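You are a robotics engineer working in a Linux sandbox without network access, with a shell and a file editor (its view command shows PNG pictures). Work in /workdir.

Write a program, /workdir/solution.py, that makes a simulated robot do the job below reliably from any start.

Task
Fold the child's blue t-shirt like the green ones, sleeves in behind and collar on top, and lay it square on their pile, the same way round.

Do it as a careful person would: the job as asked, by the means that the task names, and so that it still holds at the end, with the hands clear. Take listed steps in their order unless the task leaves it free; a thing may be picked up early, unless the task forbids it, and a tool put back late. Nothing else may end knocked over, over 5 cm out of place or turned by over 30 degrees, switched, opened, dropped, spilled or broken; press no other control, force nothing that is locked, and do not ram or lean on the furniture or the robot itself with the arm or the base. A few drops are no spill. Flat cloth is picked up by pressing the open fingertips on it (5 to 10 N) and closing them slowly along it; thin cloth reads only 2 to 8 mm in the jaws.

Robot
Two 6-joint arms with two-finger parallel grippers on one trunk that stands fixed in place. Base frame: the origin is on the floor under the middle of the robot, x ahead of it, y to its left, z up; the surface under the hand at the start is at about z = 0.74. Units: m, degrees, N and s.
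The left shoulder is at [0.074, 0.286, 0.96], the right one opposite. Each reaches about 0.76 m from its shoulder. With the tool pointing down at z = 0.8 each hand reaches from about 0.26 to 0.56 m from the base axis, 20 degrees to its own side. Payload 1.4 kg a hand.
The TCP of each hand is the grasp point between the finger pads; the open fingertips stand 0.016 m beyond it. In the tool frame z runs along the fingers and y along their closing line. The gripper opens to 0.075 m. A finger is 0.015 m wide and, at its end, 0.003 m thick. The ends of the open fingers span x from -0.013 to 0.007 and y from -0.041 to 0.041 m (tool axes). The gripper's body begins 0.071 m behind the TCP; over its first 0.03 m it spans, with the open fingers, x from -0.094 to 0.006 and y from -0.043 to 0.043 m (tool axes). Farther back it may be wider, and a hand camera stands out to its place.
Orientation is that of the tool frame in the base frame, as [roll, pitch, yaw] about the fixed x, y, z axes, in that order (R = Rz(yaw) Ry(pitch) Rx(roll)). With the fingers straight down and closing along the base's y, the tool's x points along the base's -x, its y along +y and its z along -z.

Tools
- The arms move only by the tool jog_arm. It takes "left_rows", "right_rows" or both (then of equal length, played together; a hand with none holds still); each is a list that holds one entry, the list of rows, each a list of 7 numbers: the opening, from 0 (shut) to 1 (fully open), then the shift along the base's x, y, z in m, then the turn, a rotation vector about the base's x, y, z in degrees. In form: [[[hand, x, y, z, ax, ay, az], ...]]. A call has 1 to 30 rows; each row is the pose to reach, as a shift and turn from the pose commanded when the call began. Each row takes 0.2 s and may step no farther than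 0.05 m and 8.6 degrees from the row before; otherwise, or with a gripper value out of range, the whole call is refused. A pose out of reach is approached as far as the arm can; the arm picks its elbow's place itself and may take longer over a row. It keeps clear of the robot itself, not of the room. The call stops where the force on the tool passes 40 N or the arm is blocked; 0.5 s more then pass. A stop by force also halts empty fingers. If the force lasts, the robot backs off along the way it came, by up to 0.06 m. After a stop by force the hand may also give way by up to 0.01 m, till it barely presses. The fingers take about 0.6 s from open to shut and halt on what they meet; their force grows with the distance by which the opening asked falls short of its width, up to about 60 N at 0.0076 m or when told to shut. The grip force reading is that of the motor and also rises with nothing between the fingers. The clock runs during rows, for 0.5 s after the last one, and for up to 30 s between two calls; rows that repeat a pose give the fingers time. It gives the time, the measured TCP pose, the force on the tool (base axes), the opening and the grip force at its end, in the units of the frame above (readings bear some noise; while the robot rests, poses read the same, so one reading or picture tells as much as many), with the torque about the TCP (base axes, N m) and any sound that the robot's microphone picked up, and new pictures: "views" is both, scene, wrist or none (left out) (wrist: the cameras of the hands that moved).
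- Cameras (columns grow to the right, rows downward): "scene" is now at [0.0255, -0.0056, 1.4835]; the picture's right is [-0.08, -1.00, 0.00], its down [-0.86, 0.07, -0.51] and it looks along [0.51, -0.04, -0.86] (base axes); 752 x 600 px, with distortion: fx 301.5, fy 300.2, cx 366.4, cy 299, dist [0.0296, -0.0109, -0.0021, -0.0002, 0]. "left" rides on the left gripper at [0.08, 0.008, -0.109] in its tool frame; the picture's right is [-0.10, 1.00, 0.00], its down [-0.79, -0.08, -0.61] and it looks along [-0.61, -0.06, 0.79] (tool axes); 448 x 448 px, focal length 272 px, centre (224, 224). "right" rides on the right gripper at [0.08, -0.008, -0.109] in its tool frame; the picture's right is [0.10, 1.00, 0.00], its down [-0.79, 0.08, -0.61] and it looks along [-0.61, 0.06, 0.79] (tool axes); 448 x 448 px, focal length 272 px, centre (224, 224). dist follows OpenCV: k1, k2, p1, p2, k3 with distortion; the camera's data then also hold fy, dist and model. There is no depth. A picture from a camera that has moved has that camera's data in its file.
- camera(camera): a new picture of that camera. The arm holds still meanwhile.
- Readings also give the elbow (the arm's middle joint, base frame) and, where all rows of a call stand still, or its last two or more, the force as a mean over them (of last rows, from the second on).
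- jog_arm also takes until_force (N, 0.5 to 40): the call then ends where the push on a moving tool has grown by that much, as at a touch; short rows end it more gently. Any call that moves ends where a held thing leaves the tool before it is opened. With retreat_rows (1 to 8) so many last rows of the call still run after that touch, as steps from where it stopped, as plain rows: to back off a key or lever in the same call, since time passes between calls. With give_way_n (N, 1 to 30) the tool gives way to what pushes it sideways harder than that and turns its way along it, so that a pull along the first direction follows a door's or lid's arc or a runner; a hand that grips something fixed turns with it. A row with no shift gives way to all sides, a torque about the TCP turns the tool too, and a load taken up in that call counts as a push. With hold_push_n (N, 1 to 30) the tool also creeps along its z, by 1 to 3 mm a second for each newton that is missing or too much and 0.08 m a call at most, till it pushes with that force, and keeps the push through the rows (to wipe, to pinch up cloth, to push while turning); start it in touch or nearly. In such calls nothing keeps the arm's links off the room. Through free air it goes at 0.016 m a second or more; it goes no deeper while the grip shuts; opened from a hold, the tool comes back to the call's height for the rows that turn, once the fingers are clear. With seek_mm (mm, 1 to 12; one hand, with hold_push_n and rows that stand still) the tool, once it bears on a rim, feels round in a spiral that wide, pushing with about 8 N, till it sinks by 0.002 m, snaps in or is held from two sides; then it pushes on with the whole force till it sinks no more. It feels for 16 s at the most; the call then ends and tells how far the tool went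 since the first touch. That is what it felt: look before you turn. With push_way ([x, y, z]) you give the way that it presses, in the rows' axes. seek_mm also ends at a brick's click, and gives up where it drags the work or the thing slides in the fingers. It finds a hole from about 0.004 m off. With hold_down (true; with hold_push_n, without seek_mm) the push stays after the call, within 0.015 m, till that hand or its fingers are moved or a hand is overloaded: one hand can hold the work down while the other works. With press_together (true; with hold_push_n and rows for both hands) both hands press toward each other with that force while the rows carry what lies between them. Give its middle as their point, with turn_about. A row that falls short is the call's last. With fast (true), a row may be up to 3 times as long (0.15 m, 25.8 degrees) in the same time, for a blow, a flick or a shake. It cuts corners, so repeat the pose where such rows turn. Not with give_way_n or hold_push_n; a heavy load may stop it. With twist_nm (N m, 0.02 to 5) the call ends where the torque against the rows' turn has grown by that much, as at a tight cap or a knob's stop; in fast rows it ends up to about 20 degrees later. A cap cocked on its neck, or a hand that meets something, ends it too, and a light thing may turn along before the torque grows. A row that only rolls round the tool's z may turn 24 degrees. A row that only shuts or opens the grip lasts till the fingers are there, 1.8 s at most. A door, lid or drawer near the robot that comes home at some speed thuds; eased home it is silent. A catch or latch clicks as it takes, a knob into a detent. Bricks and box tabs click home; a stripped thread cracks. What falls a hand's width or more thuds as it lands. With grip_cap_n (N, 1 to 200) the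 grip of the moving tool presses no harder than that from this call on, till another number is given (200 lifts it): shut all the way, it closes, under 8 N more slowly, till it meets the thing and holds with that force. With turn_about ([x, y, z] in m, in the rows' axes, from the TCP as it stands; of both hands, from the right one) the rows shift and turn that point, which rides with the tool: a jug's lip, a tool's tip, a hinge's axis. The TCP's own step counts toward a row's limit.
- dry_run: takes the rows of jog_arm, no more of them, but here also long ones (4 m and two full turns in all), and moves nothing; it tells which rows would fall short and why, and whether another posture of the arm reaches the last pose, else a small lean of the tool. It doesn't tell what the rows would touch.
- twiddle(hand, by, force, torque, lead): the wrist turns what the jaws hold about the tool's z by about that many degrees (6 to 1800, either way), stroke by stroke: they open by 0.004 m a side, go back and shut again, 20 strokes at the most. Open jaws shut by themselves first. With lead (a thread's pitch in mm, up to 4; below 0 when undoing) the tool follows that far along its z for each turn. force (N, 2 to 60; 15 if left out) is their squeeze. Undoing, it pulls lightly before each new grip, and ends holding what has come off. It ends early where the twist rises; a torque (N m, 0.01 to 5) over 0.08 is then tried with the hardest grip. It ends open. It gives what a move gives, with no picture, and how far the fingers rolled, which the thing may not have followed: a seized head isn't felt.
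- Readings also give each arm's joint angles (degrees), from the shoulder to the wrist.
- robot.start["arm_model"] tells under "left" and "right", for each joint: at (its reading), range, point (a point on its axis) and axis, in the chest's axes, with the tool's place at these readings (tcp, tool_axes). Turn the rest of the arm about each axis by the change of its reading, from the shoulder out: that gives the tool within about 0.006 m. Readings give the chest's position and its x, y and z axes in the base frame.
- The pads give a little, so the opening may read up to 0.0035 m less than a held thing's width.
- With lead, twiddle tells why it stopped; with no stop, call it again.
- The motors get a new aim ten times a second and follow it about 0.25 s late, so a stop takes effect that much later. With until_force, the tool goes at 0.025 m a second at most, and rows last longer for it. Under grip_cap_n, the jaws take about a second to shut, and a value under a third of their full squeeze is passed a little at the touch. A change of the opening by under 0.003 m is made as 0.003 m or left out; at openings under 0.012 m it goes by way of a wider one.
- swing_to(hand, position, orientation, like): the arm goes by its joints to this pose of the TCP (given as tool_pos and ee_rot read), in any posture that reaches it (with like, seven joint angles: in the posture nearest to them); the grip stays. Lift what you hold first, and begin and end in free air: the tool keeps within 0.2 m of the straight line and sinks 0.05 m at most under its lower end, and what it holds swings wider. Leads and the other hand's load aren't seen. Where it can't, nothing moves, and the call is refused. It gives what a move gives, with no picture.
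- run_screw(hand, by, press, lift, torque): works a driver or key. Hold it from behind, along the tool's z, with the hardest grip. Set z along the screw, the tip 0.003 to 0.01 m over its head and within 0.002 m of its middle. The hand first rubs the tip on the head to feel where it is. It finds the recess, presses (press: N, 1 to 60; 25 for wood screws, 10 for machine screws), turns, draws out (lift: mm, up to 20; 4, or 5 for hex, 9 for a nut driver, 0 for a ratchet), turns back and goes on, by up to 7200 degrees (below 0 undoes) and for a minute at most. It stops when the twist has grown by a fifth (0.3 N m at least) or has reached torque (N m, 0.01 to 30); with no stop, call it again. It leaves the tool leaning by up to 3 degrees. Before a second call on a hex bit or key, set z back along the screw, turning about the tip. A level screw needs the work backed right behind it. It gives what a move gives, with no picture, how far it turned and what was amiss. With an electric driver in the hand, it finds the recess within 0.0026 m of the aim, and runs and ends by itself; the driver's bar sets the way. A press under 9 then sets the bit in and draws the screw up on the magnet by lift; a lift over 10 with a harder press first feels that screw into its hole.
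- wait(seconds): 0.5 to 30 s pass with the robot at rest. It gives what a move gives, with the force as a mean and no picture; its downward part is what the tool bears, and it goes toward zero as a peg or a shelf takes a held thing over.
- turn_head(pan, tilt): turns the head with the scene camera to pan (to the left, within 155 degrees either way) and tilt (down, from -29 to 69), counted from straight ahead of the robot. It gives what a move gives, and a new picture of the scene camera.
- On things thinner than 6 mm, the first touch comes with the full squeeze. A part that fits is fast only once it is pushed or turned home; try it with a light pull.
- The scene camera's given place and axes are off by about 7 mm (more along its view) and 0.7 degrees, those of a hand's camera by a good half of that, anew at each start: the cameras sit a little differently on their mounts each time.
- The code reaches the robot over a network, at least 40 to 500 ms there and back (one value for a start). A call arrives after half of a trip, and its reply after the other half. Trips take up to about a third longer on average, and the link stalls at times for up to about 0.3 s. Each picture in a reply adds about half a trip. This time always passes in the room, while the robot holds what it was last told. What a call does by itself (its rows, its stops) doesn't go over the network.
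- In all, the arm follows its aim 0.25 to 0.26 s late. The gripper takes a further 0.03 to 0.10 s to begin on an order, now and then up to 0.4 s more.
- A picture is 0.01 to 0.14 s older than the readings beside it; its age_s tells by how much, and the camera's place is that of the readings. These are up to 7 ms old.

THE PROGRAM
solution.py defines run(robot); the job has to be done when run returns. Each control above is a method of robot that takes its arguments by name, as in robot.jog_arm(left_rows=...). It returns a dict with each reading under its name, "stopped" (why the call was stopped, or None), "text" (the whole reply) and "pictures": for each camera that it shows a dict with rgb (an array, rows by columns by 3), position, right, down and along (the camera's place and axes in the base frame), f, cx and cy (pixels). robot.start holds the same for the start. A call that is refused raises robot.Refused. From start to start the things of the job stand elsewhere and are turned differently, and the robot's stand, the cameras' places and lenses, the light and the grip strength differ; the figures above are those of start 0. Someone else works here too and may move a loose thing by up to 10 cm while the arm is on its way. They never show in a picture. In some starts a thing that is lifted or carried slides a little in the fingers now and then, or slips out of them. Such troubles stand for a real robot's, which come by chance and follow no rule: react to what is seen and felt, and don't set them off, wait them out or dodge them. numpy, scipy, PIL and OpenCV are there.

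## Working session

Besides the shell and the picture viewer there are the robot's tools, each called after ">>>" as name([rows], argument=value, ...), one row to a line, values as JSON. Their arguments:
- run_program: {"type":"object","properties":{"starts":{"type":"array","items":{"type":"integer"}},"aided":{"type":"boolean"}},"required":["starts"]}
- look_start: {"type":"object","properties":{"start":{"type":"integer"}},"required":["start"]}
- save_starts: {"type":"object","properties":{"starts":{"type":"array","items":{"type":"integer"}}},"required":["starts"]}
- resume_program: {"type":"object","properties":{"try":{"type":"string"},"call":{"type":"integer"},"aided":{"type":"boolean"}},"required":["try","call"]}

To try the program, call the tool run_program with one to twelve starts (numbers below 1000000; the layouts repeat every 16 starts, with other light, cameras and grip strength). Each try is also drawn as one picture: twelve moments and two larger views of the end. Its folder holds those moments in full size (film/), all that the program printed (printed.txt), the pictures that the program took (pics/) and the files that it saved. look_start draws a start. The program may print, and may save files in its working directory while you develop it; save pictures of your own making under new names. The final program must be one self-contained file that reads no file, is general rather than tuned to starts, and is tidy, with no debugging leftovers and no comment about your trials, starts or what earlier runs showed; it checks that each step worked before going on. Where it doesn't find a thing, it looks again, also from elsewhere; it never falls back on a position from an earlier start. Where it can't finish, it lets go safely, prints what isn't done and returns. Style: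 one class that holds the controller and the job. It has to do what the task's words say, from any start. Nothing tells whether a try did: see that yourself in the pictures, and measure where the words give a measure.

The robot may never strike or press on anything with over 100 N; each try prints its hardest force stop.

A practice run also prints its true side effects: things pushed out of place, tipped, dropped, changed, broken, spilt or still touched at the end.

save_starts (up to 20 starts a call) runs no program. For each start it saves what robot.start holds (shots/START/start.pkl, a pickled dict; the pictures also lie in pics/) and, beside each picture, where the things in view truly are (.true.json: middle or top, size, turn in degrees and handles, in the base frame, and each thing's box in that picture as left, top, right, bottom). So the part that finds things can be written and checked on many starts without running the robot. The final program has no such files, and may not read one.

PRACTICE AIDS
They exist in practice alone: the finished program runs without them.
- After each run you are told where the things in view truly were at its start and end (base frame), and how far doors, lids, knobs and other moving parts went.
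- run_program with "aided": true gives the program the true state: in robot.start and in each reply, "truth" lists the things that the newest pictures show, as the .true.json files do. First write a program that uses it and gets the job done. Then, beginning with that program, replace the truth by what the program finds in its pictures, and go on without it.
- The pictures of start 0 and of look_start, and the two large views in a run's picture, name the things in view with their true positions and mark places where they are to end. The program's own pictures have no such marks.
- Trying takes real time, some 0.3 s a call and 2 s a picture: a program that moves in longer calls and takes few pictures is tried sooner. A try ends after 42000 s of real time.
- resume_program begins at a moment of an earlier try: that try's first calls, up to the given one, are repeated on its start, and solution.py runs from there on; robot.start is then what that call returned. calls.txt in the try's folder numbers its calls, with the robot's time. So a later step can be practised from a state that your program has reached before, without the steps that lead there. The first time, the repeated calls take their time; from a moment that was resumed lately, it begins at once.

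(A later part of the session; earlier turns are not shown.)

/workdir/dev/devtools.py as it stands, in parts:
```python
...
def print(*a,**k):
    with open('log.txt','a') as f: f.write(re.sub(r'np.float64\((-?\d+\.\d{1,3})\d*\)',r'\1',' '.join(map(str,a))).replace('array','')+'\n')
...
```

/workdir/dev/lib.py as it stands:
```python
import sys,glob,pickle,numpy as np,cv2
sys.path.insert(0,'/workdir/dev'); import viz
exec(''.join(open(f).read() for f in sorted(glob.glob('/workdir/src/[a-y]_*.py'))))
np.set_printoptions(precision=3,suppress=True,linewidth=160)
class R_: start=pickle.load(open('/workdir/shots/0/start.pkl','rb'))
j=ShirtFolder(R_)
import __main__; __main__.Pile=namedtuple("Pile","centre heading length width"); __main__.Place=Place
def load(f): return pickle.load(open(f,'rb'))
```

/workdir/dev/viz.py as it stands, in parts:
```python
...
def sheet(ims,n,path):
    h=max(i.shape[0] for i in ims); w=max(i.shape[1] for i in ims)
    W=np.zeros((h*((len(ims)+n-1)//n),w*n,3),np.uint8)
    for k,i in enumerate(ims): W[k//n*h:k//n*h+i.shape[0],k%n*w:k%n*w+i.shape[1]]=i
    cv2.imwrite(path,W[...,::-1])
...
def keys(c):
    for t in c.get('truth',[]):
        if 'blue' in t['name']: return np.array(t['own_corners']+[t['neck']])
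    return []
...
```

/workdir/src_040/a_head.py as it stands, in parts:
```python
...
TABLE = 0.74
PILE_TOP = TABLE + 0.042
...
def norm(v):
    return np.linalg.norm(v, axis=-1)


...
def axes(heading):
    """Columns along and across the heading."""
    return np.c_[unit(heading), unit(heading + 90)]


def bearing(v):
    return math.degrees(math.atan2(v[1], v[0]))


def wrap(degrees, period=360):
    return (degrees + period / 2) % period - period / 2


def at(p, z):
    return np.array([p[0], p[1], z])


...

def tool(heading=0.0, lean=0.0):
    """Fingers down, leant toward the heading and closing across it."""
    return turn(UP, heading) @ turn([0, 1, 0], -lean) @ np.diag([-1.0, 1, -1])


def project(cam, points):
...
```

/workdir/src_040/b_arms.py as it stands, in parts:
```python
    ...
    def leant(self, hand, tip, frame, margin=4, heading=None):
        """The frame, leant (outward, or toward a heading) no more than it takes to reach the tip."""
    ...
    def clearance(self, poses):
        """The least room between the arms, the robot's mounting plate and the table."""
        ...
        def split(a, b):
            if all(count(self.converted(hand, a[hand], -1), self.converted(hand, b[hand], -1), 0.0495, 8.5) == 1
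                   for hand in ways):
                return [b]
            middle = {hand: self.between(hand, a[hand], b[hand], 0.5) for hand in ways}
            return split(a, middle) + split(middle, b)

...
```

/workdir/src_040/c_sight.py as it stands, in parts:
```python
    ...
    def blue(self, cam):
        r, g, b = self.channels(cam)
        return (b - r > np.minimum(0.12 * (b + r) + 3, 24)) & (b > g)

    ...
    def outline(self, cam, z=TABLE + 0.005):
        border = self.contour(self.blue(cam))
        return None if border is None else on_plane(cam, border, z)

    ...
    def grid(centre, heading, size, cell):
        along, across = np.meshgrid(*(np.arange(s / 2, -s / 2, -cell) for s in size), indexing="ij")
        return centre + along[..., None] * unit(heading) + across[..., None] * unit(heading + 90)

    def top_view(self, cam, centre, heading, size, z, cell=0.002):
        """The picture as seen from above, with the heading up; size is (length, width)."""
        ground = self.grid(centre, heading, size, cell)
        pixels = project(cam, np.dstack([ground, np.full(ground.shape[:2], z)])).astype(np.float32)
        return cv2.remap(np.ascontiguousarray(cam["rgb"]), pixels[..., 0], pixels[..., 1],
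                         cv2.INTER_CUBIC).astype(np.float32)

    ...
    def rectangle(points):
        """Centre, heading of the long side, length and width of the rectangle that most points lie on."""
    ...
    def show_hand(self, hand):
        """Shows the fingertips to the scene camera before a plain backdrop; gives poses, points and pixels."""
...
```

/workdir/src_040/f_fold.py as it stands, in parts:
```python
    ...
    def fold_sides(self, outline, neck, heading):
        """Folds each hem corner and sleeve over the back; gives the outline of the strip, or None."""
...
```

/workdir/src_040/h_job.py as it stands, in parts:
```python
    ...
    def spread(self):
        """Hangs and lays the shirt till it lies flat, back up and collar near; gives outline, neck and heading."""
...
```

View /workdir/tmp/r.png

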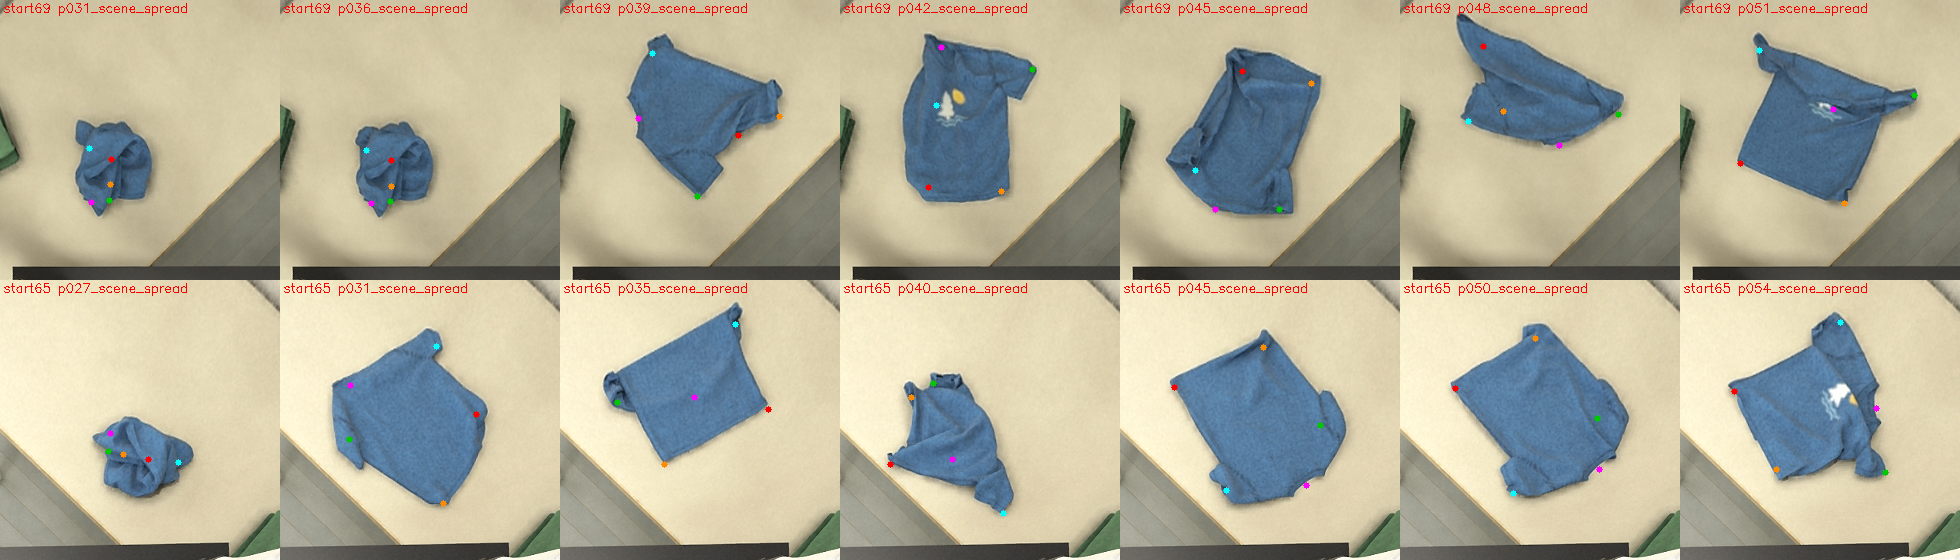

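```bash
cd /workdir && for s in 64 66 67 68 71 73 74 75 76 78; do echo == $s; awk '/^IS_NEAT/{p=1} /^STACK/{p=0; exit} p' runs/040_start$s/log.txt | grep "^SIGHT\|^SLIDE\|^slide\|^pinch\|^draw" | sed 's/Place(centre=//g; s/heading=//g; s/ w=[0-9]*//; s/ t=[0-9.]*//; s/\]), \([-0-9.]*\))\] .*/ \1/' | cut -c1-130 | awk '!(/^pinch/ && /w5[0-9]\./) && !(/^slide/ && /0\.80[0-9 ]\]/)' | uniq; done
```

```text
== 64
== 66
== 67
== 68
== 71
== 73
== 74
== 75
== 76
== 78
```

```bash
cd /workdir && for s in 64 66 67 68 71 73 74 75 76 78; do echo == $s; awk '/^FOLD_COLLAR/{p=1} /^STACK/{p=0; exit} p' runs/040_start$s/log.txt | grep "^SIGHT\|^SLIDE\|^slide\|^pinch\|^draw" | sed 's/Place(centre=//g; s/heading=//g; s/ w=[0-9]*//; s/ t=[0-9.]*//; s/\]), \([-0-9.]*\))\] .*/ \1/' | cut -c1-130 | awk '!(/^pinch/ && /w5[0-9]\./) && !(/^slide/) && !/^draw/' | awk '{k=substr($0,1,18)} !(k==l && /^SIGHT/){print} {l=k}'; done
```

```text
== 64
SIGHT_PILE  ([ 0.496, -0.511]), 15.020)
SLIDE_PILE [([ 0.412, -0.011 7.776
SIGHT_PILE  ([ 0.408, -0.016]), 14.039)
pinch<draw_on |l [0.588 0.085 0.747] e[11 -5 15] F[ 6 -1  1] w7.0 |r [ 0.589 -0.058  0.754] e[11  4 22] F[ 2 -1  3] w7.0
== 66
SIGHT_PILE  ([ 0.497, -0.493]), 8.962)
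SLIDE_PILE [([ 0.418, -0.005 3.667
SIGHT_PILE  ([ 0.425, -0.001]), 13.457)
pinch<draw_on |l [0.596 0.08  0.751] e[15 -4 19] F[-5  1  4] w8.2 |r [ 0.599 -0.069  0.821] e[19  4 89] F[-3 -4 21] w0.0
SIGHT_PILE  ([ 0.425, -0.001]), 14.373)
SLIDE_PILE [([ 0.412, -0.026 9.370
SIGHT_PILE  ([ 0.415, -0.017]), 8.767)
pinch<draw_on |l [0.592 0.083 0.747] e[11 -3 15] F[-4 -1  3] w7.0 |r [ 0.597 -0.068  0.754] e[15  7 22] F[1 0 4] w8.0
== 67
SIGHT_PILE  ([ 0.545, -0.391]), -6.943)
SLIDE_PILE [([ 0.437, -0.043 12.481
SIGHT_PILE  ([ 0.436, -0.049]), 15.706)
pinch<draw_on |l [0.6   0.062 0.753] e[18 -6 21] F[ 3 -1  3] w8.4 |r [ 0.618 -0.054  0.759] e[17  9 27] F[4 0 3] w9.6
== 68
SIGHT_PILE  ([ 0.502, -0.391]), -5.436)
SLIDE_PILE [([ 0.421, -0.015 5.341
SIGHT_PILE  ([ 0.421, -0.022]), 9.813)
pinch<draw_on |l [0.589 0.054 0.755] e[16 -7 23] F[2 0 3] w7.6 |r [ 0.528 -0.071  0.867] e[-65 -11 136] F[-5 -2 24] w0.0
SIGHT_PILE  ([ 0.421, -0.022]), 9.832)
pinch<draw_on |l [0.596 0.054 0.754] e[17 -7 23] F[4 0 3] w7.6 |r [ 0.525 -0.069  0.867] e[-69 -12 136] F[-4 -2 26] w0.0
SIGHT_PILE  ([ 0.421, -0.021]), 10.534)
pinch<draw_on |l [0.593 0.056 0.754] e[13 -7 22] F[0 0 3] w8.5 |r [ 0.608 -0.046  0.763] e[14  9 32] F[-10  -1   6] w6.9
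== 71
SIGHT_PILE  ([ 0.486, -0.388]), 1.840)
SLIDE_PILE [([ 0.378, -0.051 7.059
SIGHT_PILE  ([ 0.373, -0.055]), 10.634)
pinch<draw_on |l [0.544 0.035 0.749] e[16 -7 17] F[-1  1  4] w7.0 |r [ 0.56  -0.091  0.748] e[14  6 15] F[0 0 3] w8.1
== 73
SIGHT_PILE  ([ 0.461, -0.377]), 2.390)
SLIDE_PILE [([0.39 , 0.026 -3.306
SIGHT_PILE  ([0.404, 0.018]), -2.725)
SLIDE_PILE [([0.39 , 0.026 -3.306
SIGHT_PILE  ([0.392, 0.022]), -0.483)
pinch<draw_on |l [0.568 0.078 0.75 ] e[15 -7 17] F[-4  0  4] w8.6 |r [ 0.563 -0.04   0.748] e[13  6 16] F[-7 -3  4] w8.6
== 74
SIGHT_PILE  ([ 0.459, -0.465]), 5.026)
SLIDE_PILE [([ 0.402, -0.016 6.827
SIGHT_PILE  ([ 0.406, -0.019]), 13.663)
pinch<draw_on |l [0.578 0.07  0.756] e[19 -8 24] F[-1  0  3] w6.7 |r [ 0.585 -0.063  0.754] e[12  7 22] F[5 1 4] w7.0
== 75
SIGHT_PILE  ([ 0.419, -0.474]), 0.476)
SLIDE_PILE [([ 0.401, -0.074 13.282
SIGHT_PILE  ([ 0.396, -0.077]), 17.108)
pinch<draw_on |l [0.562 0.017 0.751] e[17 -7 19] F[-6  2  5] w7.0 |r [ 0.584 -0.085  0.751] e[11  8 19] F[6 2 3] w8.5
== 76
SIGHT_PILE  ([ 0.542, -0.442]), -26.949)
SLIDE_PILE [([ 0.406, -0.02  10.412
SIGHT_PILE  ([ 0.41 , -0.021]), 10.216)
pinch<draw_on |l [0.574 0.082 0.754] e[17 -7 22] F[-3  0  3] w6.6 |r [ 0.593 -0.06   0.755] e[14  8 23] F[11  0  2] w7.0
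== 78
SIGHT_PILE  ([ 0.423, -0.477]), 13.195)
SLIDE_PILE [([0.373, 0.071 -14.280
SIGHT_PILE  ([0.374, 0.056]), -1.605)
SLIDE_PILE [([0.373, 0.071 -14.280
SIGHT_PILE  ([0.379, 0.066]), -3.792)
SLIDE_PILE [([0.373, 0.071 -14.280
SIGHT_PILE  ([0.377, 0.071]), -6.250)
pinch<draw_on |l [0.563 0.104 0.751] e[17 -7 18] F[3 0 4] w7.0 |r [ 0.545 -0.04   0.753] e[19  8 21] F[5 3 2] w8.4
```

```bash
cd /workdir && grep -n -B6 -A5 "0.528 -0.071  0.867" runs/040_start68/log.txt | cut -c1-260 | grep -v truth; grep -n -B3 -A4 "0.599 -0.069  0.821" runs/040_start66/log.txt | cut -c1-260 | grep -v truth; echo; grep -h "     >" runs/040_*/log.txt | sed 's/[0-9.]\+/N/g' | sort | uniq -c | sort -rn | head -20
```

```text
123-SIGHT_PILE  Place(centre=([ 0.421, -0.022]), heading=9.813)
124-FETCH_PILE  True
126-MEASURE  (Place(centre=([0.695, 0.01 ]), heading=5.341), ([0.239, 0.168]), 0.842)
127-pinch<draw_on t=278.4 w=2350 |l [0.588 0.055 0.764] e[ 2 -1  4] F[-13   3   1] w53.1 |r [ 0.606 -0.06   0.835] e[ 1 -5 55] F[-6 -2 14] w52.9
128:pinch<draw_on t=281.6 w=2424 |l [0.589 0.054 0.755] e[16 -7 23] F[2 0 3] w7.6 |r [ 0.528 -0.071  0.867] e[-65 -11 136] F[-5 -2 24] w0.0
129-put_down<draw_on t=282.8 w=2457 |r [ 0.528 -0.071  0.868] e[-65 -11 126] F[-6 -1 23] w37.9
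130-rest<put_down t=289.2 w=2618 |r [ 0.203 -0.549  0.981] e[3 1 1] F[ 2 -1  2] w37.9
131-let_go<put_down t=295.8 w=2674 |l [0.2   0.551 0.98 ] e[0 1 0] F[3 3 1] w37.7
132-DRAW_ON  None
134-MEASURE  (Place(centre=([0.679, 0.012]), heading=3.667), ([0.214, 0.196]), 0.835)
135-pinch<draw_on t=301.1 w=2664 |l [0.593 0.081 0.762] e[0 2 2] F[-6  0  1] w52.8 |r [ 0.597 -0.068  0.82 ] e[ 6  1 40] F[-8  0 11] w53.0
136:pinch<draw_on t=304.3 w=2749 |l [0.596 0.08  0.751] e[15 -4 19] F[-5  1  4] w8.2 |r [ 0.599 -0.069  0.821] e[19  4 89] F[-3 -4 21] w0.0
137-put_down<draw_on t=305.6 w=2781 |r [ 0.597 -0.07   0.821] e[17  3 79] F[ 0 -1 20] w38.0
138-rest<put_down t=311.1 w=2931 |r [ 0.201 -0.55   0.978] e[ 1  0 -2] F[-1  4 -4] w38.0
139-let_go<put_down t=317.2 w=3066 |l [0.597 0.079 0.755] e[ 397 -471 -225] F[0 0 0] w37.8
140-     > left hand out of reach, approached as far as the arm can: row 1 (row 1: the arm can't take that pose from this posture; short by 0.0 m and 4.0 degrees)

      1      > right hand out of reach, approached as far as the arm can: row N (row N: the arm would meet the robot's body; short by N m and N degrees)
      1      > left hand out of reach, approached as far as the arm can: row N (row N: the arm can't take that pose from this posture; short by N m and N degrees)
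```

```bash
cd /workdir && ls runs/040_start68/pics | tail -32 | tr '\n' ' '; awk '$2>272 && $2<283' runs/040_start68/calls.txt | cut -c1-200;  awk '$2>295 && $2<305' runs/040_start66/calls.txt | cut -c1-200
```

```text
168_scene.json 168_scene.png 170_scene.json 170_scene.png 176_scene.json 176_scene.png 177_scene.json 177_scene.png 178_scene.json 178_scene.png 179_scene.json 179_scene.png 181_scene.json 181_scene.png 187_scene.json 187_scene.png 188_scene.json 188_scene.png 189_scene.json 189_scene.png 190_scene.json 190_scene.png 193_scene.json 193_scene.png 197_scene.json 197_scene.png 198_scene.json 198_scene.png 203_scene.json 203_scene.png 207_scene.json 207_scene.png 155 278.4 s jog_arm
156 278.6 s camera
157 281.6 s jog_arm
158 282.8 s jog_arm
159 295.3 s jog_arm
160 295.5 s camera
161 295.9 s camera
162 301.1 s jog_arm
163 301.3 s camera
164 304.3 s jog_arm
```

```bash
cd /workdir && ls runs/040_start68/pics | grep "^15" | tr '\n' ' '; ls runs/040_start66/pics | grep "^16" | tr '\n' ' '; python - <<'E'
import cv2,glob,numpy as np
ims=[]
for f in (glob.glob('/workdir/runs/040_start68/pics/15[67]_scene.png')[0],glob.glob('/workdir/runs/040_start66/pics/16[34]_scene.png')[0]):
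    ims.append(cv2.resize(cv2.imread(f)[80:360,220:540],None,fx=2.6,fy=2.6,interpolation=cv2.INTER_CUBIC))
cv2.imwrite('/workdir/tmp/r.png',(255*(np.hstack(ims)/255.)**0.7).astype(np.uint8))
E
```

```text
151_scene.json 151_scene.png 154_scene.json 154_scene.png 157_scene.json 157_scene.png 160_scene.json 160_scene.png 163_scene.json 163_scene.png 166_scene.json 166_scene.png 167_scene.json 167_scene.png 168_scene.json 168_scene.png 
```

View /workdir/tmp/r.png

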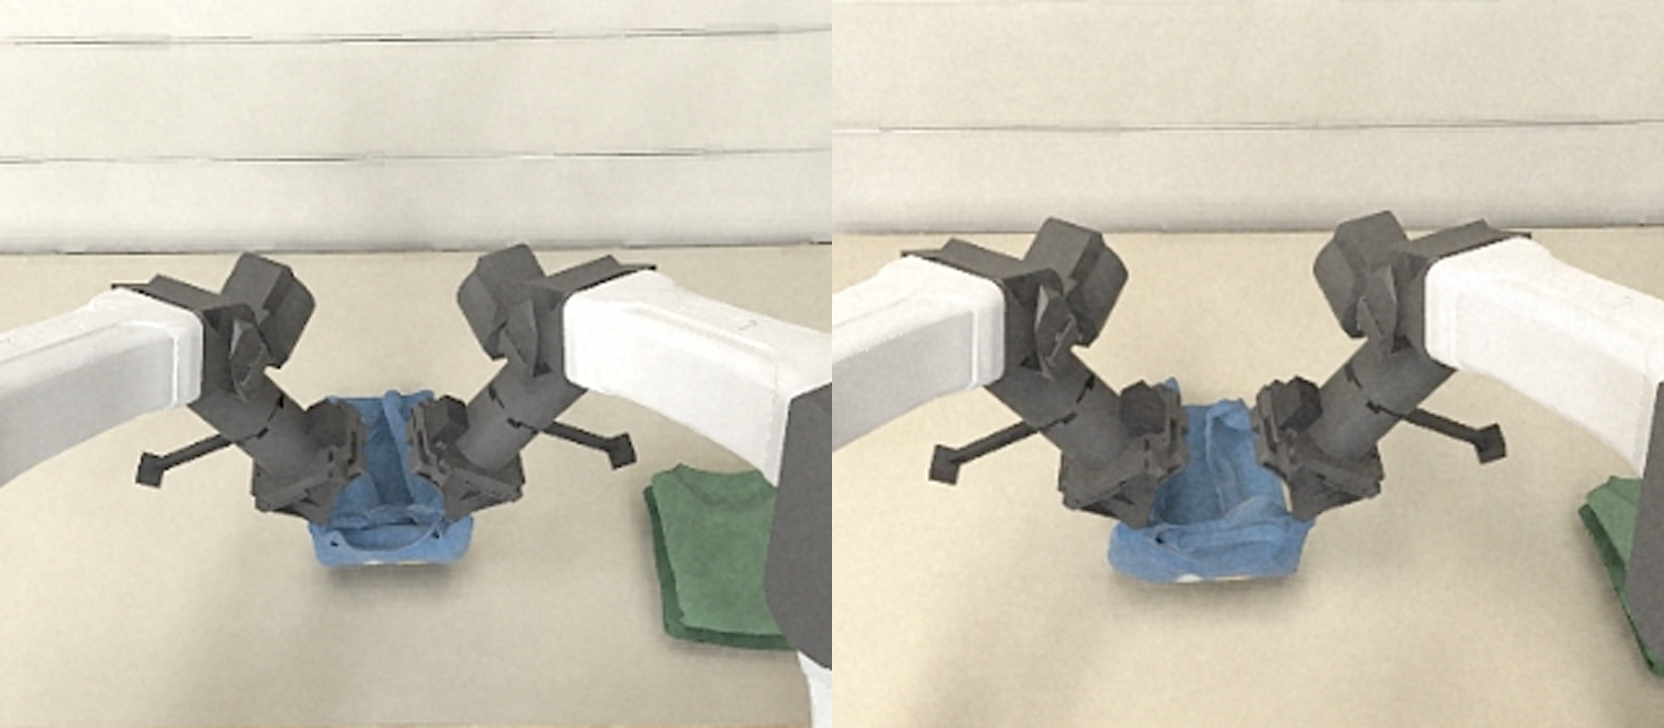

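```bash
cd /workdir && ls runs/040_start68 | grep "p05[3-7]"; ls runs/040_start66 | grep "p05[5-9]"; python - <<'E'
import cv2,glob,numpy as np
ims=[]
for s,n in ((68,55),(66,57)):
    F=sorted(glob.glob(f'/workdir/runs/040_start{s}/pics/*_scene.png')); last=int(sorted(glob.glob(f'/workdir/runs/040_start{s}/p0*'))[-1].split('/')[-1][1:4])
    f=F[len(F)-1-(last-n)]; print(f)
    ims.append(cv2.resize(cv2.imread(f)[80:400,160:600],None,fx=2,fy=2,interpolation=cv2.INTER_CUBIC))
cv2.imwrite('/workdir/tmp/r.png',(255*(np.hstack(ims)/255.)**0.7).astype(np.uint8))
E
```

```text
p053_scene_sight_pile.pkl
p054_scene_stack.pkl
p056_scene_stack.pkl
p057_scene_stack.pkl
p055_scene_sight_pile.pkl
p056_scene_stack.pkl
p058_scene_stack.pkl
p059_scene_stack.pkl
/workdir/runs/040_start68/pics/170_scene.png
/workdir/runs/040_start66/pics/177_scene.png
```

View /workdir/tmp/r.png

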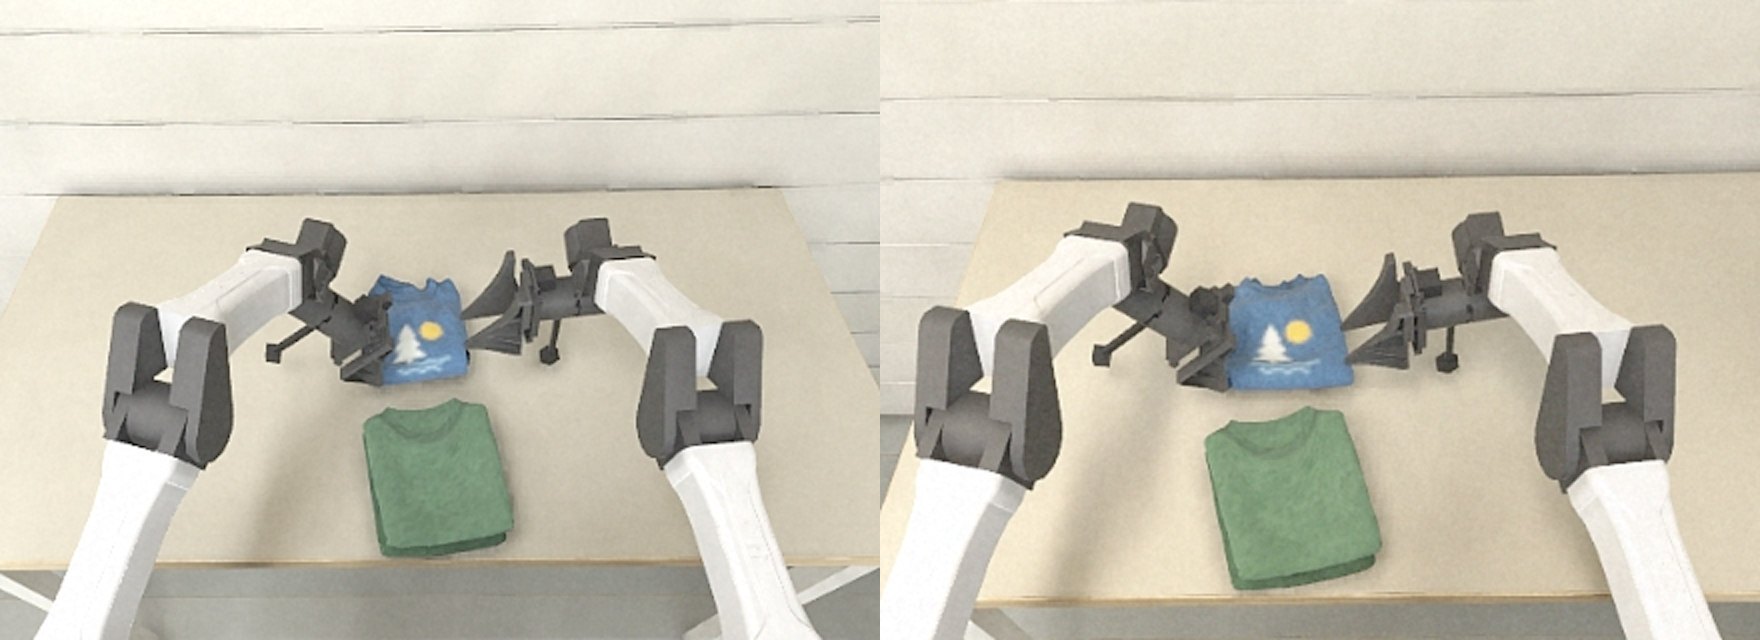

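```bash
cd /workdir && grep "^show_hand" runs/040_start73/log.txt | cut -c1-100 | sed -n '5,7p;15,20p'; python - <<'E'
import sys,glob,re; exec(open('/workdir/dev/lib.py').read())
ims=[]
for s,ks in ((73,(5,15,18)),(74,(5,15)),(78,(15,))):
    F=sorted(glob.glob(f'/workdir/runs/040_start{s}/pics/*_scene.png')); last=int(sorted(glob.glob(f'/workdir/runs/040_start{s}/p0*'))[-1].split('/')[-1][1:4]); F=F[len(F)-last:]
    T=[np.array(list(map(float,m.split()))) for m in re.findall(r'^show_hand.*?\|[lr] \[(.*?)\]',open(f'/workdir/runs/040_start{s}/log.txt').read(),re.M)]
    for k in ks:
        c=viz.load(F[1+k]); u,v=project(c,T[k]); x,y=int(u),int(v)
        im=cv2.resize(np.ascontiguousarray(c['rgb'][y-40:y+40,x-40:x+40]),None,fx=4,fy=4,interpolation=cv2.INTER_CUBIC); im=(255*(im/255.)**0.7).astype(np.uint8)
        cv2.drawMarker(im,(int((u-x+40.5)*4),int((v-y+40.5)*4)),(255,0,0),0,8); ims.append(im)
viz.sheet(ims,6,'/workdir/tmp/r.png')
E
```

```text
show_hand<show_hand t=16.0 w=19 |l [0.499 0.081 0.849] e[-1  1 -1] F[ 4 -1  0] w0.0
show_hand<show_hand t=18.4 w=22 |l [0.276 0.04  0.848] e[ 1  0 -2] F[ 3 -2  0] w0.0
show_hand<show_hand t=20.9 w=25 |l [0.479 0.1   0.851] e[-1  0  1] F[-4  1 -1] w0.0
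show_hand<show_hand t=43.6 w=51 |r [ 0.55  -0.077  0.856] e[0 3 6] F[-2  0  0] w0.0
show_hand<show_hand t=46.1 w=54 |r [ 0.276 -0.066  0.849] e[ 1 -1 -1] F[2 1 0] w0.0
show_hand<show_hand t=48.7 w=57 |r [ 0.481 -0.148  0.853] e[1 2 3] F[-3 -1  0] w0.0
show_hand<show_hand t=51.5 w=60 |r [ 0.389 -0.213  0.848] e[-1  2 -2] F[2 1 0] w0.0
show_hand<show_hand t=53.8 w=63 |r [ 0.274 -0.416  0.851] e[-1 -1  1] F[ 1 -2  0] w0.0
show_hand<show_hand t=57.6 w=67 |r [ 0.541 -0.255  0.853] e[1 0 3] F[-4 -1  0] w0.0
```

View /workdir/tmp/r.png

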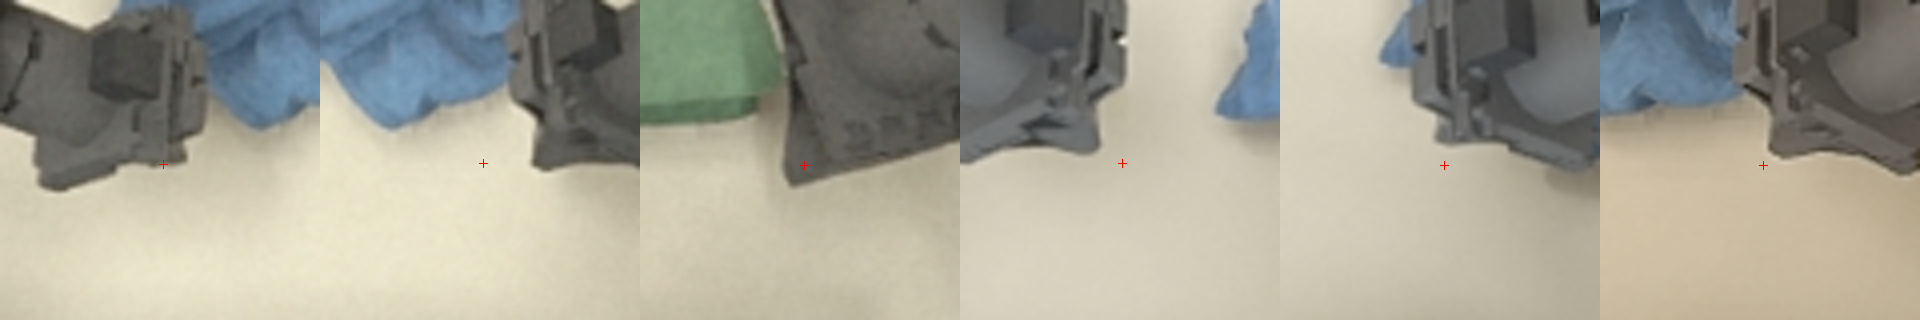

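```bash
cd /workdir && cat > dev/drift.py <<'E'
import sys,glob,re; exec(open('/workdir/dev/lib.py').read())
for d in sorted(glob.glob(f'/workdir/runs/{sys.argv[1]}_*')):
    L=open(d+'/log.txt').read(); F=sorted(glob.glob(d+'/p*fold_sides.pkl'))
    if not F: continue
    m=re.findall(r'FIT_FLAT  \(\(\[(.*?)\]\), (.*?),',L)[-1]; neck=np.array(eval(m[0])); hd=float(m[1])
    F=sorted(glob.glob(d+'/p*spread.pkl'))[-1:]+F[-4:]
    print(d[-7:],[np.round((viz.keys(load(f))[4,:2]-neck)@axes(hd)*1000).astype(int).tolist() for f in F],[[t['top_z'] for t in load(f)['truth'] if 'blue' in t['name']][0] for f in F])
E
python dev/drift.py 040; python - <<'E'
exec(open('/workdir/dev/lib.py').read())
for x in (0.56,0.58,0.6,0.62,0.64,0.66):
  o=[]
  for hd in (0,12):
    for lean in (28,42):
        tip=at([x,-0.055],TABLE); f=j.leant('right',tip,tool(hd+90,lean)); f2=j.leant('right',tip,tool(hd+90,lean),4,hd+90)
        o.append((round(np.degrees(np.arcsin(f[2,1]))),round(np.degrees(np.arccos(-f2[2,2]))),round(j.clearance({'right':(tip,f)}),3)))
  print(x,o)
E
```

```text
start64 [[7, -4], [14, 3], [17, 6], [22, -4], [24, -10]] [0.766, 0.782, 0.787, 0.786, 0.786]
start66 [[11, 2], [21, 9], [21, 12], [25, 8], [24, 6]] [0.773, 0.779, 0.779, 0.779, 0.782]
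start67 [[6, -3], [16, 4], [14, 2], [26, -10], [26, -13]] [0.767, 0.773, 0.778, 0.775, 0.779]
start68 [[6, -5], [17, 3], [9, -5], [20, -11], [20, -13]] [0.777, 0.777, 0.782, 0.782, 0.777]
start71 [[4, 2], [15, 10], [10, 7], [11, 5], [12, -1]] [0.777, 0.776, 0.787, 0.784, 0.785]
start73 [[6, -9], [15, 1], [7, -7], [14, -10], [15, -14]] [0.764, 0.773, 0.784, 0.784, 0.784]
start74 [[11, -4], [25, 6], [26, 9], [36, 1], [37, -6]] [0.76, 0.772, 0.778, 0.778, 0.779]
start75 [[9, 2], [23, 12], [19, 11], [21, 6], [18, 20]] [0.777, 0.784, 0.784, 0.784, 0.794]
start76 [[12, -2], [21, 5], [22, 7], [24, 3], [23, 3]] [0.774, 0.774, 0.781, 0.779, 0.779]
start78 [[2, 0], [13, 11], [3, 1], [20, -10], [15, 8]] [0.774, 0.781, 0.78, 0.78, 0.785]
0.56 [(0, 28, np.float64(0.05)), (0, 42, np.float64(0.014)), (-6, 46, np.float64(0.046)), (-4, 46, np.float64(0.012))]
0.58 [(-5, 44, np.float64(0.043)), (-2, 44, np.float64(0.012)), (-10, 44, np.float64(0.043)), (-10, 44, np.float64(0.008))]
0.6 [(-9, 66, np.float64(0.039)), (-5, 66, np.float64(0.008)), (-14, 44, np.float64(0.04)), (-14, 44, np.float64(0.005))]
0.62 [(-13, 80, np.float64(0.034)), (-9, 80, np.float64(0.003)), (-18, 42, np.float64(0.038)), (-20, 42, np.float64(0.002))]
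0.64 [(-17, 86, np.float64(0.03)), (-15, 86, np.float64(-0.003)), (-24, 42, np.float64(0.033)), (-24, 42, np.float64(-0.001))]
0.66 [(-22, 88, np.float64(0.022)), (-20, 88, np.float64(-0.01)), (-28, 40, np.float64(0.03)), (-29, 40, np.float64(-0.004))]
```

```bash
cd /workdir && cat > dev/neat.py <<'E'
import sys,glob,re; exec(open('/workdir/dev/lib.py').read())
for tag,z in(('work',TABLE+0.018),('stack',PILE_TOP+0.012)):
 for d in sorted(glob.glob(f'/workdir/runs/{sys.argv[1]}_*')):
    F=sorted(glob.glob(d+f'/p*{tag}.pkl'))
    if not F: continue
    c=load(F[-1]); B=[t for t in c['truth'] if 'blue' in t['name']][0]; j.cam=c
    C=np.array(B['corners']); n=np.array(B['neck']); k=np.argsort(-norm(C[:,:2]-n[:2]))[:2]; a,b=map(np.array,sorted(C[k].tolist(),key=lambda p:p[1])); hd=bearing(b-a)-90; ax=bearing(n-(a+b)/2)
    O=j.outline(c,z); ctr,h,l,w=j.rectangle(O); h2=hd+wrap(h-hd,90)
    if abs(wrap(h-h2,180))>45: l,w=w,l
    loc=(O-ctr)@axes(h2); out=np.r_[loc.max(0),-loc.min(0)]-[l/2,w/2,l/2,w/2]; ext=np.ptp(loc,axis=0)+0.003
    V=j.top_view(c,ctr,h2,(l-0.03,w-0.03),z+0.012); bl=j.blue({'rgb':V}); G=j.grid(np.zeros(2),0,(l-0.03,w-0.03),0.002)
    plain=cv2.erode(bl.astype(np.uint8),np.ones((9,9),np.uint8))>0; plain&=(G[...,0]<l/2-0.06)&(G[...,0]>-l/2+0.05)
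    L=np.log(V.sum(2)+1); W=plain.astype(np.float32); sm=lambda s:cv2.GaussianBlur(L*W,(0,0),s)/(cv2.GaussianBlur(W,(0,0),s)+1e-6); D=np.abs(sm(1.5)-sm(6))[plain]
    print(d[-7:],tag,'hd',round(h2-hd),round(h2-ax),'rect',np.round([l*1e3,w*1e3]),'ext',np.round(ext*1e3),'true',round(norm((n-(a+b)/2)[:2])*1e3),round(norm(a-b)*1e3),'out',np.round(out*1e3),'fill %.2f'%(cv2.contourArea(O.astype(np.float32))/np.prod(ext-0.003)),'print',np.round(G[~bl].mean(0)*1e3),(~bl).sum(),'neck',np.round((n[:2]-ctr)@axes(h2)*1e3),'wr %.3f %.3f'%(D.mean(),np.percentile(D,97)))
E
python dev/neat.py 040
```

```text
start64 work hd 3 4 rect [198. 168.] ext [232. 186.] true 202 184 out [28. 10.  3.  6.] fill 0.78 print [-19.   4.] 983 neck [114. -11.] wr 0.015 0.046
start66 work hd 1 -2 rect [196. 179.] ext [212. 194.] true 196 191 out [10.  5.  3.  7.] fill 0.83 print [-16.  -0.] 1025 neck [112.   6.] wr 0.017 0.044
start67 work hd 0 4 rect [196. 165.] ext [219. 181.] true 207 159 out [17.  5.  2.  7.] fill 0.85 print [-32.  -5.] 862 neck [112.  -9.] wr 0.025 0.067
start68 work hd 1 1 rect [206. 156.] ext [236. 166.] true 202 151 out [23.  3.  4.  3.] fill 0.84 print [-24.  -4.] 931 neck [100.  -5.] wr 0.019 0.054
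start71 work hd 1 -1 rect [202. 157.] ext [227. 176.] true 201 174 out [20. 10.  2.  6.] fill 0.83 print [-23.   1.] 716 neck [107.   4.] wr 0.024 0.081
start73 work hd 0 2 rect [187. 165.] ext [227. 175.] true 173 166 out [34.  4.  3.  3.] fill 0.80 print [-35.   7.] 888 neck [83.  1.] wr 0.027 0.095
start74 work hd 0 3 rect [197. 176.] ext [235. 188.] true 202 175 out [31.  6.  4.  3.] fill 0.82 print [-32.  -4.] 705 neck [110. -14.] wr 0.019 0.048
start75 work hd -5 -2 rect [194. 145.] ext [211. 156.] true 179 158 out [11.  5.  2.  3.] fill 0.86 print [-11.  -1.] 944 neck [92.  4.] wr 0.019 0.048
start76 work hd 5 3 rect [194. 179.] ext [223. 195.] true 199 186 out [23. 10.  3.  3.] fill 0.81 print [-28.  -3.] 943 neck [108. -10.] wr 0.022 0.060
start78 work hd -6 -3 rect [202. 187.] ext [227. 208.] true 195 190 out [19.  4.  3. 14.] fill 0.80 print [-29.  19.] 983 neck [98. 16.] wr 0.035 0.120
start64 stack hd -1 0 rect [195. 172.] ext [218. 189.] true 196 181 out [15. 10.  4.  4.] fill 0.84 print [-39.   4.] 793 neck [105.   5.] wr 0.020 0.056
start66 stack hd 0 -4 rect [201. 187.] ext [216. 196.] true 196 185 out [9. 2. 3. 4.] fill 0.88 print [-29.   5.] 877 neck [104.  15.] wr 0.018 0.046
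start67 stack hd 0 4 rect [201. 177.] ext [216. 193.] true 202 159 out [8. 6. 4. 7.] fill 0.87 print [-38.  -7.] 842 neck [107.  -7.] wr 0.027 0.074
start68 stack hd 6 6 rect [198. 173.] ext [219. 185.] true 179 151 out [10.  2.  8.  6.] fill 0.84 print [-39.  -7.] 791 neck [ 84. -12.] wr 0.034 0.095
start71 stack hd -2 -4 rect [199. 165.] ext [218. 180.] true 194 173 out [13.  6.  3.  7.] fill 0.86 print [-38.   2.] 666 neck [100.  10.] wr 0.017 0.052
start73 stack hd 3 2 rect [190. 185.] ext [204. 197.] true 181 174 out [8. 4. 3. 5.] fill 0.89 print [-48.   2.] 822 neck [92.  3.] wr 0.020 0.060
start74 stack hd 0 2 rect [197. 182.] ext [214. 194.] true 196 175 out [12.  3.  2.  6.] fill 0.89 print [-41.  -7.] 685 neck [105.  -6.] wr 0.023 0.067
start75 stack hd -5 -1 rect [189. 153.] ext [212. 166.] true 180 149 out [17.  7.  3.  3.] fill 0.84 print [-31.  -2.] 810 neck [97.  5.] wr 0.018 0.045
start76 stack hd 1 0 rect [195. 188.] ext [214. 198.] true 194 183 out [13.  4.  3.  3.] fill 0.87 print [-36.  -1.] 863 neck [103.   2.] wr 0.015 0.039
start78 stack hd -2 3 rect [195. 204.] ext [208. 214.] true 192 190 out [7. 4. 3. 3.] fill 0.86 print [-38.  12.] 990 neck [96.  1.] wr 0.033 0.108
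```

```bash
cd /workdir && cat dev/chk6.py | head -60; cat dev/chk4.py | head -30; cat dev/mock.py | head -30
```

```text
"""kinematic check of every motion with made-up outlines"""
import sys,time; sys.path.insert(0,'/workdir/dev'); from lib import *; import mock
PILES=[(0.497,-0.509),(0.137,-0.625),(0.497,-0.482),(0.537,-0.32),(0.49,-0.297),(0.67,-0.06),(0.505,-0.413),(0.48,-0.357),(0.503,-0.494),(0.462,-0.37),(0.451,-0.463),(0.421,-0.469),(0.536,-0.441),(0.538,-0.224),(0.424,-0.464),(0.498,-0.471)]
H=[-76,-134,-81,-96,-93,-16,-108,-86,-92,-86,-85,-88,-117,-66,-77,-72]
class S(ShirtFolder):
    O=None; top=False
    def has_moved(s,c): return False
    def find_pile(s,c,e=None): return e
    def outline(s,c,z=0): return s.O
    def plan_hold(s,a,b): return super().plan_hold(s.O if s.real else np.array([[0.1,-.5],[.9,-.5],[.9,.5],[.1,.5]]),a,b)
    def blue(s,c): return np.ones(3)*s.top
    def move(s,ways,step=0.044):
        rows=s.rows(ways,step); c=min(s.clearance(r) for r in rows); sl=min(s.slack(h,*r[h][:2]) for r in rows for h in r)
        if c<0 or sl<-1: print('   BAD',[sys._getframe(k).f_code.co_name for k in(1,2,3)],round(c,3),round(sl),[(h,v[0].round(2)) for h,v in min(rows,key=s.clearance if c<0 else lambda r:min(s.slack(h,*r[h][:2]) for h in r)).items()])
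        return super().move(ways,step)
    def slide_pile(s,*a): r=super().slide_pile(*a); print('   slide',a[1:],r and (r.centre,round(r.heading))); return r
    def push_pile(s,*a): t=time.time(); r=super().push_pile(*a); print('   push',r and (r.centre,round(r.heading)),round(time.time()-t,1)); return r
mock.base.slack=lambda *a:0
for lay in map(int,sys.argv[1:]):
    pic=load([f for f in sorted(glob.glob('/workdir/runs/03[3459]_*/p001*')) if int(f.split('start')[1][:2])%16==lay][-1])
    r=mock.Robot(0,lambda s,c:pic); s=S(r); s.O=j.outline(pic); s.survey(); s.table=j.find_table(pic,s.O.mean(axis=0)); s.choose_workplace()
    s.home=s.pile=Place(np.array(PILES[lay]),H[lay]+90.); print('LAYOUT',lay,s.origin,s.heading); print(' park',s.park_pile()); s.survey()
    K=viz.keys(pic); s.real=True
    if lay in(1,5):
      for (hem, pair), way in itertools.product(s.holds_to_try(s.O)[:3], (1, -1)):
        pair=sorted(pair, key=lambda corner: -way * corner[0][1]); print('   hold',round(hem,2),pair[0][0],pair[1][0],bool(s.plan_hold(*pair)))
      print('   hem',K[:2])
    s.real=False
    def hang(gap):
        s.move({h:[(*w[0],0.0)] for h,w in s.both([(s.front+[0.08,0],HANG,90,gap)]).items()})
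    for gap in(0.45,0.28): hang(gap); print(' lay',gap); s.lay_away(gap); print('   rehold',bool(s.plan_hold(*[(s.released[h]+0.02*unit(s.heading+45*SIDE[h]),s.heading+45*SIDE[h]) for h in HANDS])))
    hang(0.28); print(' turned'); s.lay_turned(0.28); R=s.released; sd=-1 if lay==1 else 1
    print('   swap',R,bool(s.plan_hold(*[(R[OTHER[h]]+0.012*unit(o),o) for h in HANDS for o in[-45*sd if R[OTHER[h]][0]>0.5 else -135*sd]])))
    s.O=s.resample(np.array([s.spot(*p) for p in (PATTERN-[PATTERN[0,0],0])*[0.985,1.02]]),400)
    for side,sl in itertools.product((1,-1),(False,True)):
        p,q=s.flap(s.O,s.origin,s.heading,side,sl); print(' flap',p,q,s.fold_over(s.spot(*p),s.spot(*q),s.heading),[(h,(v-s.origin)@axes(s.heading)) for h,v in s.released.items() if norm(v-s.spot(*q))<0.07][-1:]); s.survey()
    s.O=s.resample(np.array([s.spot(*p) for p in ((0,0.05),(0.022,0.094),(0.42,0.094),(0.42,-0.094),(0.022,-0.094),(0,-0.05))]),400); print(' collar',s.fold_collar(s.O,0)); s.survey()
    s.O=s.resample(np.array([s.spot(*p) for p in ((0.19,0.094),(0.41,0.094),(0.41,-0.094),(0.19,-0.094))]),400); print(' stack',s.stack(s.heading))
    s.top=True; print(' return',s.return_pile(),s.home,round(r.st['t']))
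"""chk4.py START PIC...: mock run; survey pictures are played in order"""
import sys,pickle,glob; sys.path.insert(0,'/workdir/dev'); import mock,numpy as np
from scipy.spatial.transform import Rotation as Rot
pics=[pickle.load(open(glob.glob(f)[0],'rb')) for f in sys.argv[2:]]; m=mock.load(); k=[-1]
r=mock.Robot(int(sys.argv[1]),lambda s,c:pics[min(max(k[0],0),len(pics)-1)])
S=m.ShirtFolder; S.has_moved=lambda s,c:False; S.corrected=staticmethod(lambda c,e:c); sv=S.survey; mv=S.move
def survey(s,*a): k[0]+=1; return sv(s,*a)
def move(s,ways,step=0.044):
    rows=s.rows(ways,step); c=min(s.clearance(r) for r in rows)
    if c<0: print('CLEARANCE',sys._getframe(1).f_code.co_name,sys._getframe(2).f_code.co_name,round(c,3),[(h,v[0].round(2)) for h,v in min(rows,key=s.clearance).items()])
    return mv(s,ways,step)
S.tighten=lambda s,*a:0.28; pr=[True,False]; S.shows_print=lambda s,c:pr.pop(0) if pr else False; S.survey=survey; S.move=move
if hasattr(m,'STATE'):
    d=pickle.loads(bytes.fromhex(m.STATE))
    for h in ('left','right'):
        p,R=d['aim'][h]; r.st[h+'_tool_pos']=list(p-R@m.FINGERTIP); r.st[h+'_ee_rot']=list(Rot.from_matrix(R).as_euler('xyz',degrees=True))
    r.start=r.st
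try: m.run(r)
finally: print(''.join(l[:130].rstrip()+'\n' for l in open('log.txt') if 'truth' not in l and 'rest<' not in l),'ok',r.st['t'])
"""Kinematic stand-in for the robot: checks rows and reach, replays saved pictures."""
import sys,os,pickle,glob,importlib.util,numpy as np
from scipy.spatial.transform import Rotation as Rot
sys.path.insert(0,'/workdir/dev'); import base
class Robot:
    class Refused(Exception): pass
    def __init__(s,start,pics):
        s.start=pickle.load(open(f'/workdir/shots/{start}/start.pkl','rb')); s.st=dict(s.start); s.pics=pics; s.k=0; s.calls=0
    def jog_arm(s,fast=False,**kw):
        s.st=dict(s.st,text='t: 0',stopped=None); s.calls+=1
        assert len({len(kw[k][0]) for k in kw if k.endswith('rows') and k!='retreat_rows'})==1
        for h in('left','right'):
            if h+'_rows' not in kw: continue
            rows=np.array(kw[h+'_rows'][0]); assert 1<=len(rows)<=30 and np.isfinite(rows).all(); m=3 if fast else 1
            p=np.array(s.st[h+'_tool_pos']); R=Rot.from_euler('xyz',s.st[h+'_ee_rot'],degrees=True); q=np.zeros(7); worst=(9,)
            for r in rows:
                assert 0<=r[0]<=1 and np.linalg.norm(r[1:4]-q[1:4])<=0.05*m and (Rot.from_rotvec(r[4:],degrees=True)*Rot.from_rotvec(q[4:],degrees=True).inv()).magnitude()<=np.radians(8.6*m),r
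                q=r; RR=(Rot.from_rotvec(r[4:],degrees=True)*R); t=p+r[1:4]+RR.as_matrix()@base.TIP
                worst=min(worst,(base.slack(h,t,RR.as_matrix()),tuple(t.round(3).tolist()),tuple(base.joints(h,t,RR.as_matrix())[0].round().tolist())))
            if worst[0]<-1: print('call',s.calls,h,'OUT OF REACH',worst)
            s.st[h+'_tool_pos']=list(p+q[1:4]); s.st[h+'_ee_rot']=list(RR.as_euler('xyz',degrees=True)); s.st[h+'_gripper_width']=max(q[0]*0.075,0.004)
        s.st['t']+=0.2*len(rows)+0.7
        return s.st
    def turn_head(s,**k): return dict(s.st,**s.camera('scene'))
    def dry_run(s,**k): return {'text':'every row is in reach'}
    def wait(s,seconds): return s.st
    def camera(s,camera):
        c=s.pics(s,camera)
        return {'stopped':None,'text':'t: 0','truth':c.get('truth',[]),'pictures':{camera:c}}
def load():
```

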